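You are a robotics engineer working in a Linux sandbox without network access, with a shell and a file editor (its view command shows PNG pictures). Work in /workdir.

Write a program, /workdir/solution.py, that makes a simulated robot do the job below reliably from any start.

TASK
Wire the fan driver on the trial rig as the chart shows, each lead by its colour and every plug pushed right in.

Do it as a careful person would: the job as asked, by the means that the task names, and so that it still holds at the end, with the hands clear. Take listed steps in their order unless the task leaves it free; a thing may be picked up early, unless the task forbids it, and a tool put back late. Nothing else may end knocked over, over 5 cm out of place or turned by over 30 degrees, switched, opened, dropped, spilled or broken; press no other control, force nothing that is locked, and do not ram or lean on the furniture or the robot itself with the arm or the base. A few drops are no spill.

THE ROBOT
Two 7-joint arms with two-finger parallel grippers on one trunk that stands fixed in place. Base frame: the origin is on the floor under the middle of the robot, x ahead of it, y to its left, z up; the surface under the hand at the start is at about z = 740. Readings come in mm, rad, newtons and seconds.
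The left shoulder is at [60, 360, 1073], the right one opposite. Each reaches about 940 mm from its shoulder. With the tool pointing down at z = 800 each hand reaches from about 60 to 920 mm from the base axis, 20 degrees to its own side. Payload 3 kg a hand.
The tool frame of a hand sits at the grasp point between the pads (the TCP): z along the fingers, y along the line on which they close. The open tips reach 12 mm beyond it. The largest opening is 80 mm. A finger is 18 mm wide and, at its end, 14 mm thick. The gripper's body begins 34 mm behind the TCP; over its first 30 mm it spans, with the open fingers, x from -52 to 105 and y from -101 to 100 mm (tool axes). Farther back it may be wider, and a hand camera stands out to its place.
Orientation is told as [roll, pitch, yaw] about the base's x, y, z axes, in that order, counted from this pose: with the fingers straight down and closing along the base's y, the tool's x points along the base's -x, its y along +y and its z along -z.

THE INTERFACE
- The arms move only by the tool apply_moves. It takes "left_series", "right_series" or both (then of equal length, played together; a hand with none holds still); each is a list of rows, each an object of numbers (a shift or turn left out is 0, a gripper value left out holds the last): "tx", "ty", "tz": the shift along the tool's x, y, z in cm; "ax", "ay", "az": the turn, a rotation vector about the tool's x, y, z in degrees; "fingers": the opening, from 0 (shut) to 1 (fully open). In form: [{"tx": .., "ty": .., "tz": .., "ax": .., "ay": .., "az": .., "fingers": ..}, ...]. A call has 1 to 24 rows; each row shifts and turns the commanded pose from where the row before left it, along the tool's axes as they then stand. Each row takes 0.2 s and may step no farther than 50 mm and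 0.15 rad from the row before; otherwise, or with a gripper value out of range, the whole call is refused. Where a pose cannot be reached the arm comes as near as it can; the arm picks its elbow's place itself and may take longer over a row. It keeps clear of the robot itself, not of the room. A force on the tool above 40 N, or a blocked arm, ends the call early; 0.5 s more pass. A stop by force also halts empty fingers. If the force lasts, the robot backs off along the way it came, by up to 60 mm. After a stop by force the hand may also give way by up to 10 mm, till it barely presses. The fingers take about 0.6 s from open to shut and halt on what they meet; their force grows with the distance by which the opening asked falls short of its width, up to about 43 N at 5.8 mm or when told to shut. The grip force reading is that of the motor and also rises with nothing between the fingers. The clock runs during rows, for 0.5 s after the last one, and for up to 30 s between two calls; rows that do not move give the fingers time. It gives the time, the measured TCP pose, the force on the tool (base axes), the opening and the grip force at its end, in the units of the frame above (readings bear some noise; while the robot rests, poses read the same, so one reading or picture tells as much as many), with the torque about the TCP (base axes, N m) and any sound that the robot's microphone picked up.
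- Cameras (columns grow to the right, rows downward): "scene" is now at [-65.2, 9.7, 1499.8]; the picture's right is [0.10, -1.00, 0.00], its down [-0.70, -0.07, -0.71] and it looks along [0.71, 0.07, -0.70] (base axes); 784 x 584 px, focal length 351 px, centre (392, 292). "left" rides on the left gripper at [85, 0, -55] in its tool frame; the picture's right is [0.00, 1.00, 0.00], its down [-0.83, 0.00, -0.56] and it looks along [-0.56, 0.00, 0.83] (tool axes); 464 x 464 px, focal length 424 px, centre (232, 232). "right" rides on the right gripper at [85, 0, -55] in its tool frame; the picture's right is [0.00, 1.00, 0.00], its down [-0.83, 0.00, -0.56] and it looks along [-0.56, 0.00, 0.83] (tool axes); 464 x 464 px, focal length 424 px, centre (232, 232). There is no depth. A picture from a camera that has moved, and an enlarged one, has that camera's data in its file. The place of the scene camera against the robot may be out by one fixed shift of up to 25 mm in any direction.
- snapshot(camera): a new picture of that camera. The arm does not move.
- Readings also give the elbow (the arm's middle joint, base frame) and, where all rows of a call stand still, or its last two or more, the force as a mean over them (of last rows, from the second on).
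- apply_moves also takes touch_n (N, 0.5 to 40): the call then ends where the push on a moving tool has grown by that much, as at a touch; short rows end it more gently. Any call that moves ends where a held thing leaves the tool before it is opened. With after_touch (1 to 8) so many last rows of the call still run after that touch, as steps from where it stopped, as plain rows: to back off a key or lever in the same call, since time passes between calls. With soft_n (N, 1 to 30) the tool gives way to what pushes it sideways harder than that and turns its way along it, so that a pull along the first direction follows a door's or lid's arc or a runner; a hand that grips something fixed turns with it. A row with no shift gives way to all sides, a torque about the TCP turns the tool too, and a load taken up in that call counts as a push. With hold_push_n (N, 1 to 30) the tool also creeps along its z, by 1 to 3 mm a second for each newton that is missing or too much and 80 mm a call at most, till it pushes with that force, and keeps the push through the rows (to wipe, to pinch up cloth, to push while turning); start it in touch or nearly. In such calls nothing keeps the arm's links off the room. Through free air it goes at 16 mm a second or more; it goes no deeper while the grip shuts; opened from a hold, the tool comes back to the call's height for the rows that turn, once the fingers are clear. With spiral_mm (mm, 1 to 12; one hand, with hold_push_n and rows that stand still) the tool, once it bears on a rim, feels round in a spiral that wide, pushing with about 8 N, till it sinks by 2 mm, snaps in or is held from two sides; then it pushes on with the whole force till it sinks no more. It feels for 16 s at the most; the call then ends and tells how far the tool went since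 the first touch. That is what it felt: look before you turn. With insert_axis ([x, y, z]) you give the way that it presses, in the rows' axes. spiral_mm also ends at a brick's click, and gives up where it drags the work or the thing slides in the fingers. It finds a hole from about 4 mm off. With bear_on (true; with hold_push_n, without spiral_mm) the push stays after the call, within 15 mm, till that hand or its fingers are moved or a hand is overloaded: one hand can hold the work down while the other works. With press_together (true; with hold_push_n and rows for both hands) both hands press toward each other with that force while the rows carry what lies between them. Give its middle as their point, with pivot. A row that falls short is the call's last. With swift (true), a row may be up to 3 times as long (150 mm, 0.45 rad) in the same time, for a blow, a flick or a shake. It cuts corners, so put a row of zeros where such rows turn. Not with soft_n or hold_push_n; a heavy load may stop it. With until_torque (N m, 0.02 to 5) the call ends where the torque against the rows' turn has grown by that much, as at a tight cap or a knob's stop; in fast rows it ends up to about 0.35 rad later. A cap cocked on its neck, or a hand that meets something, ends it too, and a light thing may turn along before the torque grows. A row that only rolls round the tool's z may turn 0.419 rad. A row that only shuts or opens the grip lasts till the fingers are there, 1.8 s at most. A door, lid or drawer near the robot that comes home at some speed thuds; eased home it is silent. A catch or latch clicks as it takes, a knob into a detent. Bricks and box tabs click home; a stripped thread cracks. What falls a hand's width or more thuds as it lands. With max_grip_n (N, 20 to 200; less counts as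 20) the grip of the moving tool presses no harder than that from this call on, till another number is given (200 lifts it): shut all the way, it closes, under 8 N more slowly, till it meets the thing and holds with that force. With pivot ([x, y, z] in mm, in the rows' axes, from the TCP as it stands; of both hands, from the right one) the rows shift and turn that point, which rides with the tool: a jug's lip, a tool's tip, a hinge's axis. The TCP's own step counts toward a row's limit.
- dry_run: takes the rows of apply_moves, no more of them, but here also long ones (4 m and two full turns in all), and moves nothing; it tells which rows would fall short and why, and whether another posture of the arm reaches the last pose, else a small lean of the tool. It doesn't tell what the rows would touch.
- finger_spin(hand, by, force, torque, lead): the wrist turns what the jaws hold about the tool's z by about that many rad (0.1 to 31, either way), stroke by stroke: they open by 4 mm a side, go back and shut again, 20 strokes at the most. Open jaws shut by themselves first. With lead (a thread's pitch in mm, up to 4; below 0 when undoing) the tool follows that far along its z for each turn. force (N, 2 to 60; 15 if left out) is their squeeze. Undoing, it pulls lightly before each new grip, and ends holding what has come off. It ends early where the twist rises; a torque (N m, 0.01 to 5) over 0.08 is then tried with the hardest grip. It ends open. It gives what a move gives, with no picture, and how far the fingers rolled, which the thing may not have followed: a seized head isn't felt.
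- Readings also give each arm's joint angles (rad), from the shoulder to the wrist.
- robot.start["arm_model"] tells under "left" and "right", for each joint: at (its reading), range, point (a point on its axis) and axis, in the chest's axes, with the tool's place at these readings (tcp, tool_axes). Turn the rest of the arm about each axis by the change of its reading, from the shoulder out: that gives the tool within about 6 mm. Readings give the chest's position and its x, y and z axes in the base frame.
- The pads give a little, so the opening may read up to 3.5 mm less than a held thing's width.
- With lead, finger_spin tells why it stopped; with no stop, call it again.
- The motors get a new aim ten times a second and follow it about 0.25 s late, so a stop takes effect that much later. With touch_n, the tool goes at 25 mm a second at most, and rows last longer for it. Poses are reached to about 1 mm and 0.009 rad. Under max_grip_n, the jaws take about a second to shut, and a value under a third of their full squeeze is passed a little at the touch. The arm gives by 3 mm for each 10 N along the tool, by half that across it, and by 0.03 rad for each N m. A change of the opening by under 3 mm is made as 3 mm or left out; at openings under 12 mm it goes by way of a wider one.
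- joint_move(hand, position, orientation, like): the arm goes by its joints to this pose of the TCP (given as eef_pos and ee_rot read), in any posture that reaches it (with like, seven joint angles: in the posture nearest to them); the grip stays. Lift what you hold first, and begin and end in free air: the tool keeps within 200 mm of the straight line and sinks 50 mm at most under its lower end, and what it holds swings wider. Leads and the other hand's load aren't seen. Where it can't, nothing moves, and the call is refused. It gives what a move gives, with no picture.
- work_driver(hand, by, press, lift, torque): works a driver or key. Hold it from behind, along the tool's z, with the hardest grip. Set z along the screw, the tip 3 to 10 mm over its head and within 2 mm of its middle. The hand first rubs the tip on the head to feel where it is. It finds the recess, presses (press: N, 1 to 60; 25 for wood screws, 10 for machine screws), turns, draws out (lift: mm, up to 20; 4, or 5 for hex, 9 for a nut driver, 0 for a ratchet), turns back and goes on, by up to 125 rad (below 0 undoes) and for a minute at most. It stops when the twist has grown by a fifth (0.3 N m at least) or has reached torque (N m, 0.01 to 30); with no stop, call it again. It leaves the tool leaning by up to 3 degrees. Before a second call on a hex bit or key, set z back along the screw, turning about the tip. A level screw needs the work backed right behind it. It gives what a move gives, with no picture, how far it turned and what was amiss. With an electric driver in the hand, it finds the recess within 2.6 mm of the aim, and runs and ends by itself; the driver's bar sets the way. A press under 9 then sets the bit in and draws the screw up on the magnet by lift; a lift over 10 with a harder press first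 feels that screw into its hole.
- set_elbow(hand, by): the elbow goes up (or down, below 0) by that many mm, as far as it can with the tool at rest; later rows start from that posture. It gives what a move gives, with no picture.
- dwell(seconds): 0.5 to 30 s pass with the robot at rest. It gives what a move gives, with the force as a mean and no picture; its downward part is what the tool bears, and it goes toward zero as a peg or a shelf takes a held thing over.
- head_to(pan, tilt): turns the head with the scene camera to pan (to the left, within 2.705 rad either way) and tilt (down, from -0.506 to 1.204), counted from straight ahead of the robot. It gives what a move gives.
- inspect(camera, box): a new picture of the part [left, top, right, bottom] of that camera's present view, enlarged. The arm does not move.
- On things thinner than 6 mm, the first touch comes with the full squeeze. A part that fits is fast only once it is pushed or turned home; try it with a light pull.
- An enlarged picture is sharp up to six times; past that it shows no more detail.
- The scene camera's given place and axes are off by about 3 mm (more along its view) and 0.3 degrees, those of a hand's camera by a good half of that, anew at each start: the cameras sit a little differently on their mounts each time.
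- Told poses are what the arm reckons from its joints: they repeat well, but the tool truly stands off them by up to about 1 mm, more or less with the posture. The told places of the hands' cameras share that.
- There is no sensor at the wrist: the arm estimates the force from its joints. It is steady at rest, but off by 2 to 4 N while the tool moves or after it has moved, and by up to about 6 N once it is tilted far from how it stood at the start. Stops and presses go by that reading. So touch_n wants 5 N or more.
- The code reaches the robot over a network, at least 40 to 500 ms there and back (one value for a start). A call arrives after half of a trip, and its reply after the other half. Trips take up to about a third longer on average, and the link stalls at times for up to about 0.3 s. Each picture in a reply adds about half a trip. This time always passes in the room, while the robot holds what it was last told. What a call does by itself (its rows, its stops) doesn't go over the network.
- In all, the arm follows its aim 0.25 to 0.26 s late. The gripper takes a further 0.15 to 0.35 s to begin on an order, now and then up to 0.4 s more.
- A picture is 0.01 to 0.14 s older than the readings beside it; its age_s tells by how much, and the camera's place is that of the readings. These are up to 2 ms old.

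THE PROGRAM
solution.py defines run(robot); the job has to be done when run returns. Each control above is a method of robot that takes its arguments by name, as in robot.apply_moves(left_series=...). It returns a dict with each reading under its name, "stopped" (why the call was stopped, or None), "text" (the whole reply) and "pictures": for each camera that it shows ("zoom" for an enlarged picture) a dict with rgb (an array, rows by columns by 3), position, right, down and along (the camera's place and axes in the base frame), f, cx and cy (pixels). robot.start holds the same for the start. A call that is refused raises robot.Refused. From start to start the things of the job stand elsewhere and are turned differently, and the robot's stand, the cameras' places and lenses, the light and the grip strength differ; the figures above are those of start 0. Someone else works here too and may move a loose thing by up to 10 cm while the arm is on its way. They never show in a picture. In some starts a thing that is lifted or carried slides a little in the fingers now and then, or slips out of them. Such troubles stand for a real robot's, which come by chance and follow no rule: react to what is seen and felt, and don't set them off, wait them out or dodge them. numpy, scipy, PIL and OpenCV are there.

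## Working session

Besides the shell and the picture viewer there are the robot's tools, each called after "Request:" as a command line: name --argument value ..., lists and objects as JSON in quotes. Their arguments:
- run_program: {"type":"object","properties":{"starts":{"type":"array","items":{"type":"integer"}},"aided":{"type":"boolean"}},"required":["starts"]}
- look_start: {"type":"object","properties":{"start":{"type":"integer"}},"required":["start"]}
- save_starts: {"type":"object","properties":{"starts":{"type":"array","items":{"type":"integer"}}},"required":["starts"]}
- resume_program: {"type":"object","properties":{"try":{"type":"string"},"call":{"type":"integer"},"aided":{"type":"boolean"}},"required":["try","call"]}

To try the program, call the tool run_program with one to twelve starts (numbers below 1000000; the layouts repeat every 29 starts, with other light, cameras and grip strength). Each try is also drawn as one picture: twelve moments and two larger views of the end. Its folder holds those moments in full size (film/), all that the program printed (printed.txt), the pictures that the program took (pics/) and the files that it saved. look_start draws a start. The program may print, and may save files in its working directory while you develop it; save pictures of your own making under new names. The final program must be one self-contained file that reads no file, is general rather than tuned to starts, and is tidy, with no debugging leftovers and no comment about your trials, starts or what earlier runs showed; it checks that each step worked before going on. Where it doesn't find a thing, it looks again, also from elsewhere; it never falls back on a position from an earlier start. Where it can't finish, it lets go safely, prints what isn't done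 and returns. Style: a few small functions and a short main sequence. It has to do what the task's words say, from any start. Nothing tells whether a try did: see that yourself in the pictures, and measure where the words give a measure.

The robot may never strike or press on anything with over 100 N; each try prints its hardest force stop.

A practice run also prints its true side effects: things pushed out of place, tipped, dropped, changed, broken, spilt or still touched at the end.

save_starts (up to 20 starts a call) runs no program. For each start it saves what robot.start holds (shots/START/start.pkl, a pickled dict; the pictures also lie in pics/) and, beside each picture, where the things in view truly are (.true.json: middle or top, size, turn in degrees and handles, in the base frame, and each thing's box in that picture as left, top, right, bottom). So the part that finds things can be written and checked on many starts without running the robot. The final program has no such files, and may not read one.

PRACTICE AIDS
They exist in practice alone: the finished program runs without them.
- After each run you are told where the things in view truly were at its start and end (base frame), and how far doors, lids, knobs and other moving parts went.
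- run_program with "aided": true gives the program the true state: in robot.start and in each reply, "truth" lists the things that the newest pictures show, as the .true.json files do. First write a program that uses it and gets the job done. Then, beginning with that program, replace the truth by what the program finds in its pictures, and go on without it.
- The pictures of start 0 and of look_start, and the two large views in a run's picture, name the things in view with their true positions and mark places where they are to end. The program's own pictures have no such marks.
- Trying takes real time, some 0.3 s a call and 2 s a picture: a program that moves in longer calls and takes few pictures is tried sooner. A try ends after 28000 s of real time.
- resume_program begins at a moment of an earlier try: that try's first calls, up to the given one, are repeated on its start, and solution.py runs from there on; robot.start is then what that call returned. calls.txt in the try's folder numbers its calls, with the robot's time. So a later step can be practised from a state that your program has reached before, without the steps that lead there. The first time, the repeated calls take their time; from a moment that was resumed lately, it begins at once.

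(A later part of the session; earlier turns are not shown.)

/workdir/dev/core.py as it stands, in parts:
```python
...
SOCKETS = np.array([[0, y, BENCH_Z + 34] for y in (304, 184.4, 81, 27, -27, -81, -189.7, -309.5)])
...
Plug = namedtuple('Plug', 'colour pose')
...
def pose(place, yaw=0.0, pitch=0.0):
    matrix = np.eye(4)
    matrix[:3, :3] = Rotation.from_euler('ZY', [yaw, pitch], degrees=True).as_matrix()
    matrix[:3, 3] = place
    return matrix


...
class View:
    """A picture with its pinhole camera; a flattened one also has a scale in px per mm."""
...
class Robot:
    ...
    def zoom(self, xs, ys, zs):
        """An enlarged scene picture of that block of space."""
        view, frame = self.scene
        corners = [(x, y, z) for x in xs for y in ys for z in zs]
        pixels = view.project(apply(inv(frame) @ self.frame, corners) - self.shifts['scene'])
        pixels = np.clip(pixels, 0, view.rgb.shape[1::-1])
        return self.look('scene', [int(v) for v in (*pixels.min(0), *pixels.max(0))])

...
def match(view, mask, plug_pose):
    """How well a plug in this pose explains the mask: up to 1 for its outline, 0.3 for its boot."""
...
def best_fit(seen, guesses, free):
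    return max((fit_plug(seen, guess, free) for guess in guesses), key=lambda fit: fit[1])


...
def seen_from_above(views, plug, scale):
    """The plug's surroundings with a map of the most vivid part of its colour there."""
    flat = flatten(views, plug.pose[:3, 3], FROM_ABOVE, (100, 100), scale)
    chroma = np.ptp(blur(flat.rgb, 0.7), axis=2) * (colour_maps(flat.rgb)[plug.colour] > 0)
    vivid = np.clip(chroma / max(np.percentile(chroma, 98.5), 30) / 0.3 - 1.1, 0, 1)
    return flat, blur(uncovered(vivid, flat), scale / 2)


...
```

View /workdir/dev/b1.png

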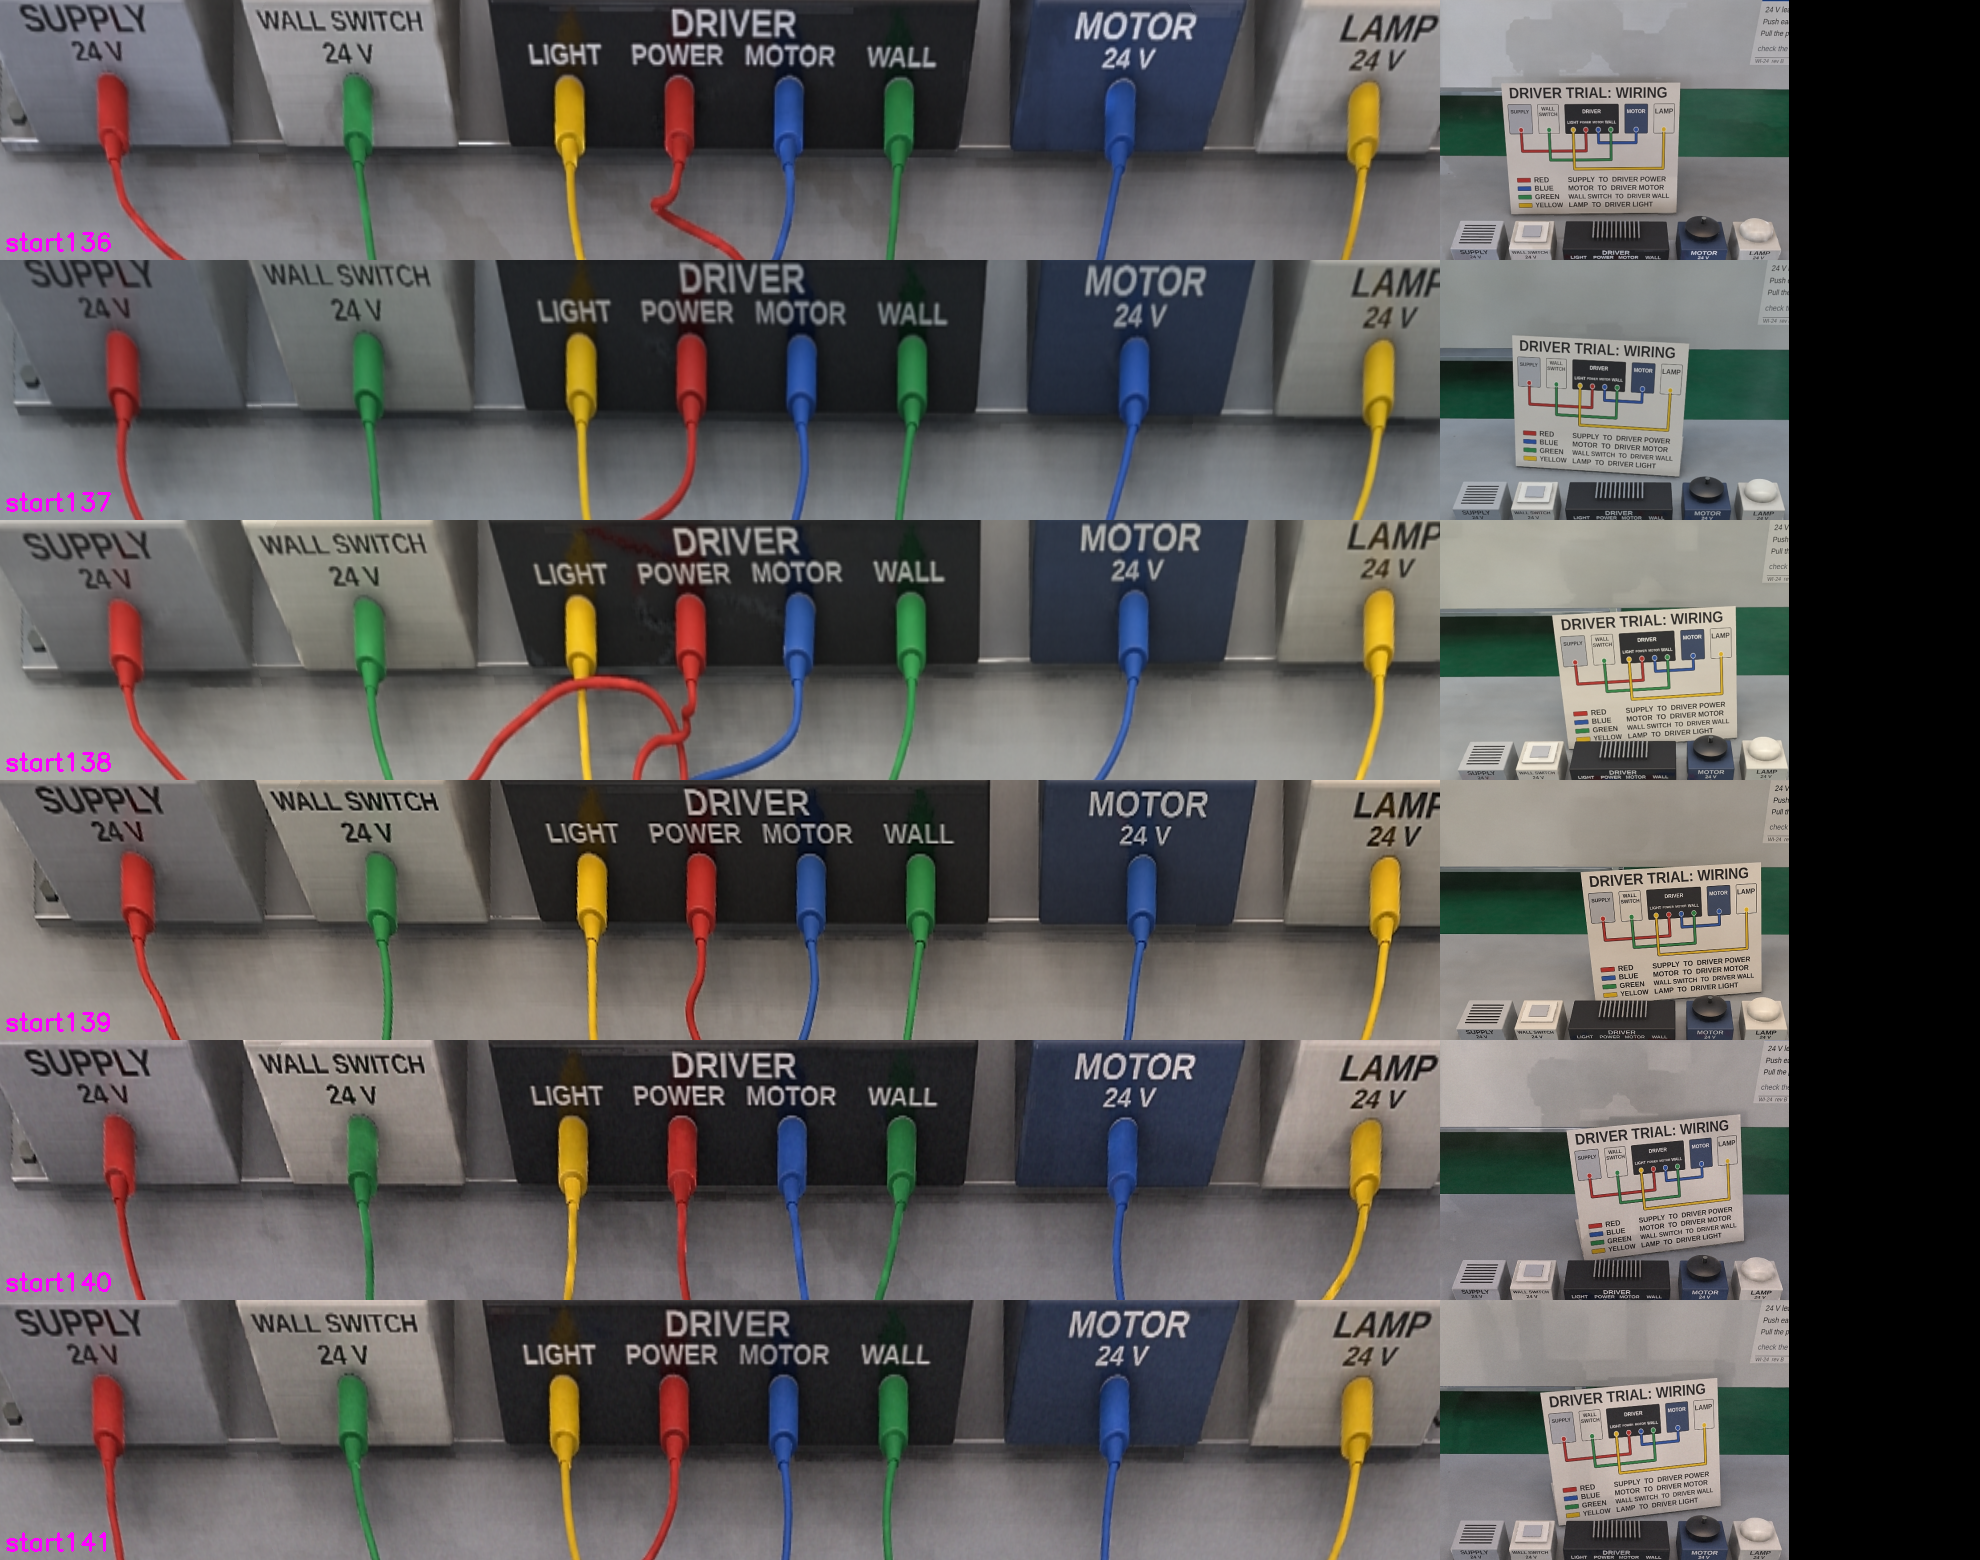

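View /workdir/dev/b2.png

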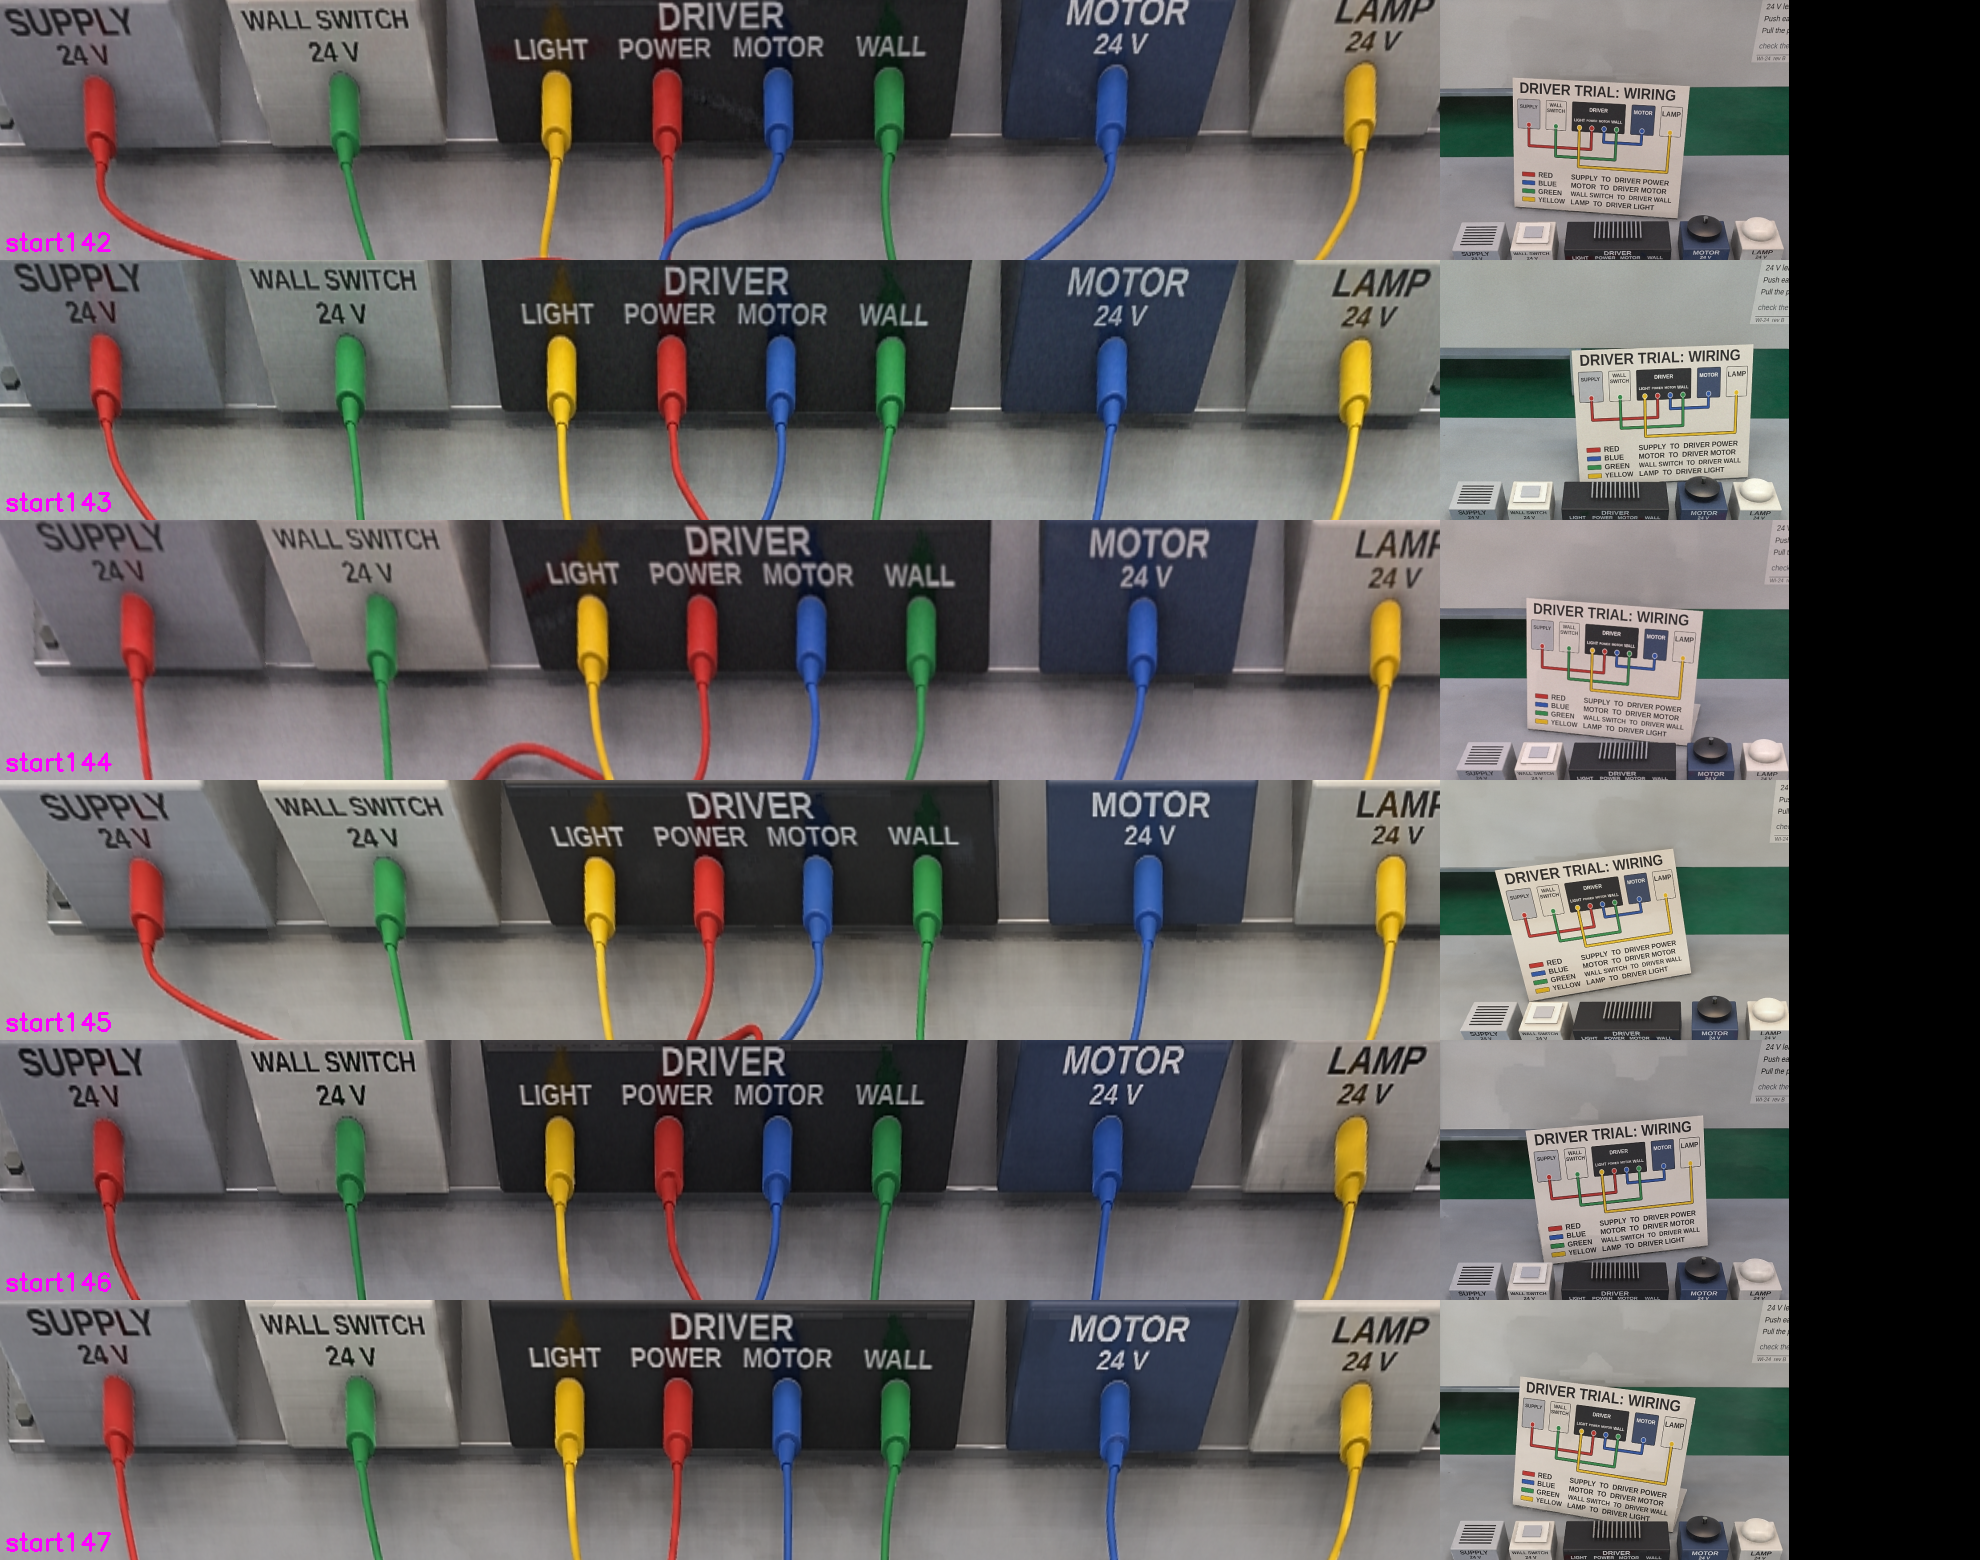

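```bash
cd /workdir; cat > dev/depth.py <<'EOF'
import sys,glob,json,os
sys.path.insert(0,'/workdir/dev')
from core import *
from PIL import Image
def load(f):
    j=json.load(open(f[:-4]+'.json'))
    return View(np.array(Image.open(f).convert('RGB')),np.array(j['position']),np.array([j['right'],j['down'],j['along']]).T,j['f'],np.array([j['cx'],j['cy']])-.5)
W='red green yellow red blue green blue yellow'.split()
for run,y0 in (('042_start143',0),('042_start144',100)):
    F=sorted(glob.glob(f'/workdir/runs/{run}/pics/*zoom.png'),key=lambda f:int(os.path.basename(f).split('_')[0]))
    vs=[load(f) for f in F[-3:]]
    P=[]
    for k,c in enumerate(W):
        gs=[pose([x,y0+SOCKETS[k,1]+dy,774]) for x in (720,730,740,750,760,770) for dy in (-20,-10,0,10,20)]
        seen=[seen_from_above(vs,Plug(c,pose([746,y0+SOCKETS[k,1],774])),2)]
        gs=sorted(gs,key=lambda g:-match(*seen[0],g))[:4]
        p,s=best_fit(seen,gs,(0,1)); P.append((*p[:2,3],s))
    P=np.array(P); line=np.polyfit(P[:,1],P[:,0],1)
    print(run,'off the common line (mm):',dict(zip([f'{k+1}{c}' for k,c in enumerate(W)],np.round(P[:,0]-np.polyval(line,P[:,1]),2).tolist())),'min match',P[:,2].min().round(2))
EOF
python3 dev/depth.py; md5sum solution.py runs/042_start*/solution.py | cut -c1-32 | sort | uniq -c; wc -c runs/042_start*/printed.txt | tail -1
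```

```text
042_start143 off the common line (mm): {'1red': 0.16, '2green': -0.09, '3yellow': -0.03, '4red': 0.08, '5blue': 0.08, '6green': -0.53, '7blue': 0.27, '8yellow': 0.07} min match 0.99
042_start144 off the common line (mm): {'1red': 0.33, '2green': -0.34, '3yellow': -0.08, '4red': 0.28, '5blue': -0.05, '6green': -0.43, '7blue': 0.11, '8yellow': 0.17} min match 1.01
     13 f9d7d08479e4a2bb95e250efbd0fdea6
0 total
```

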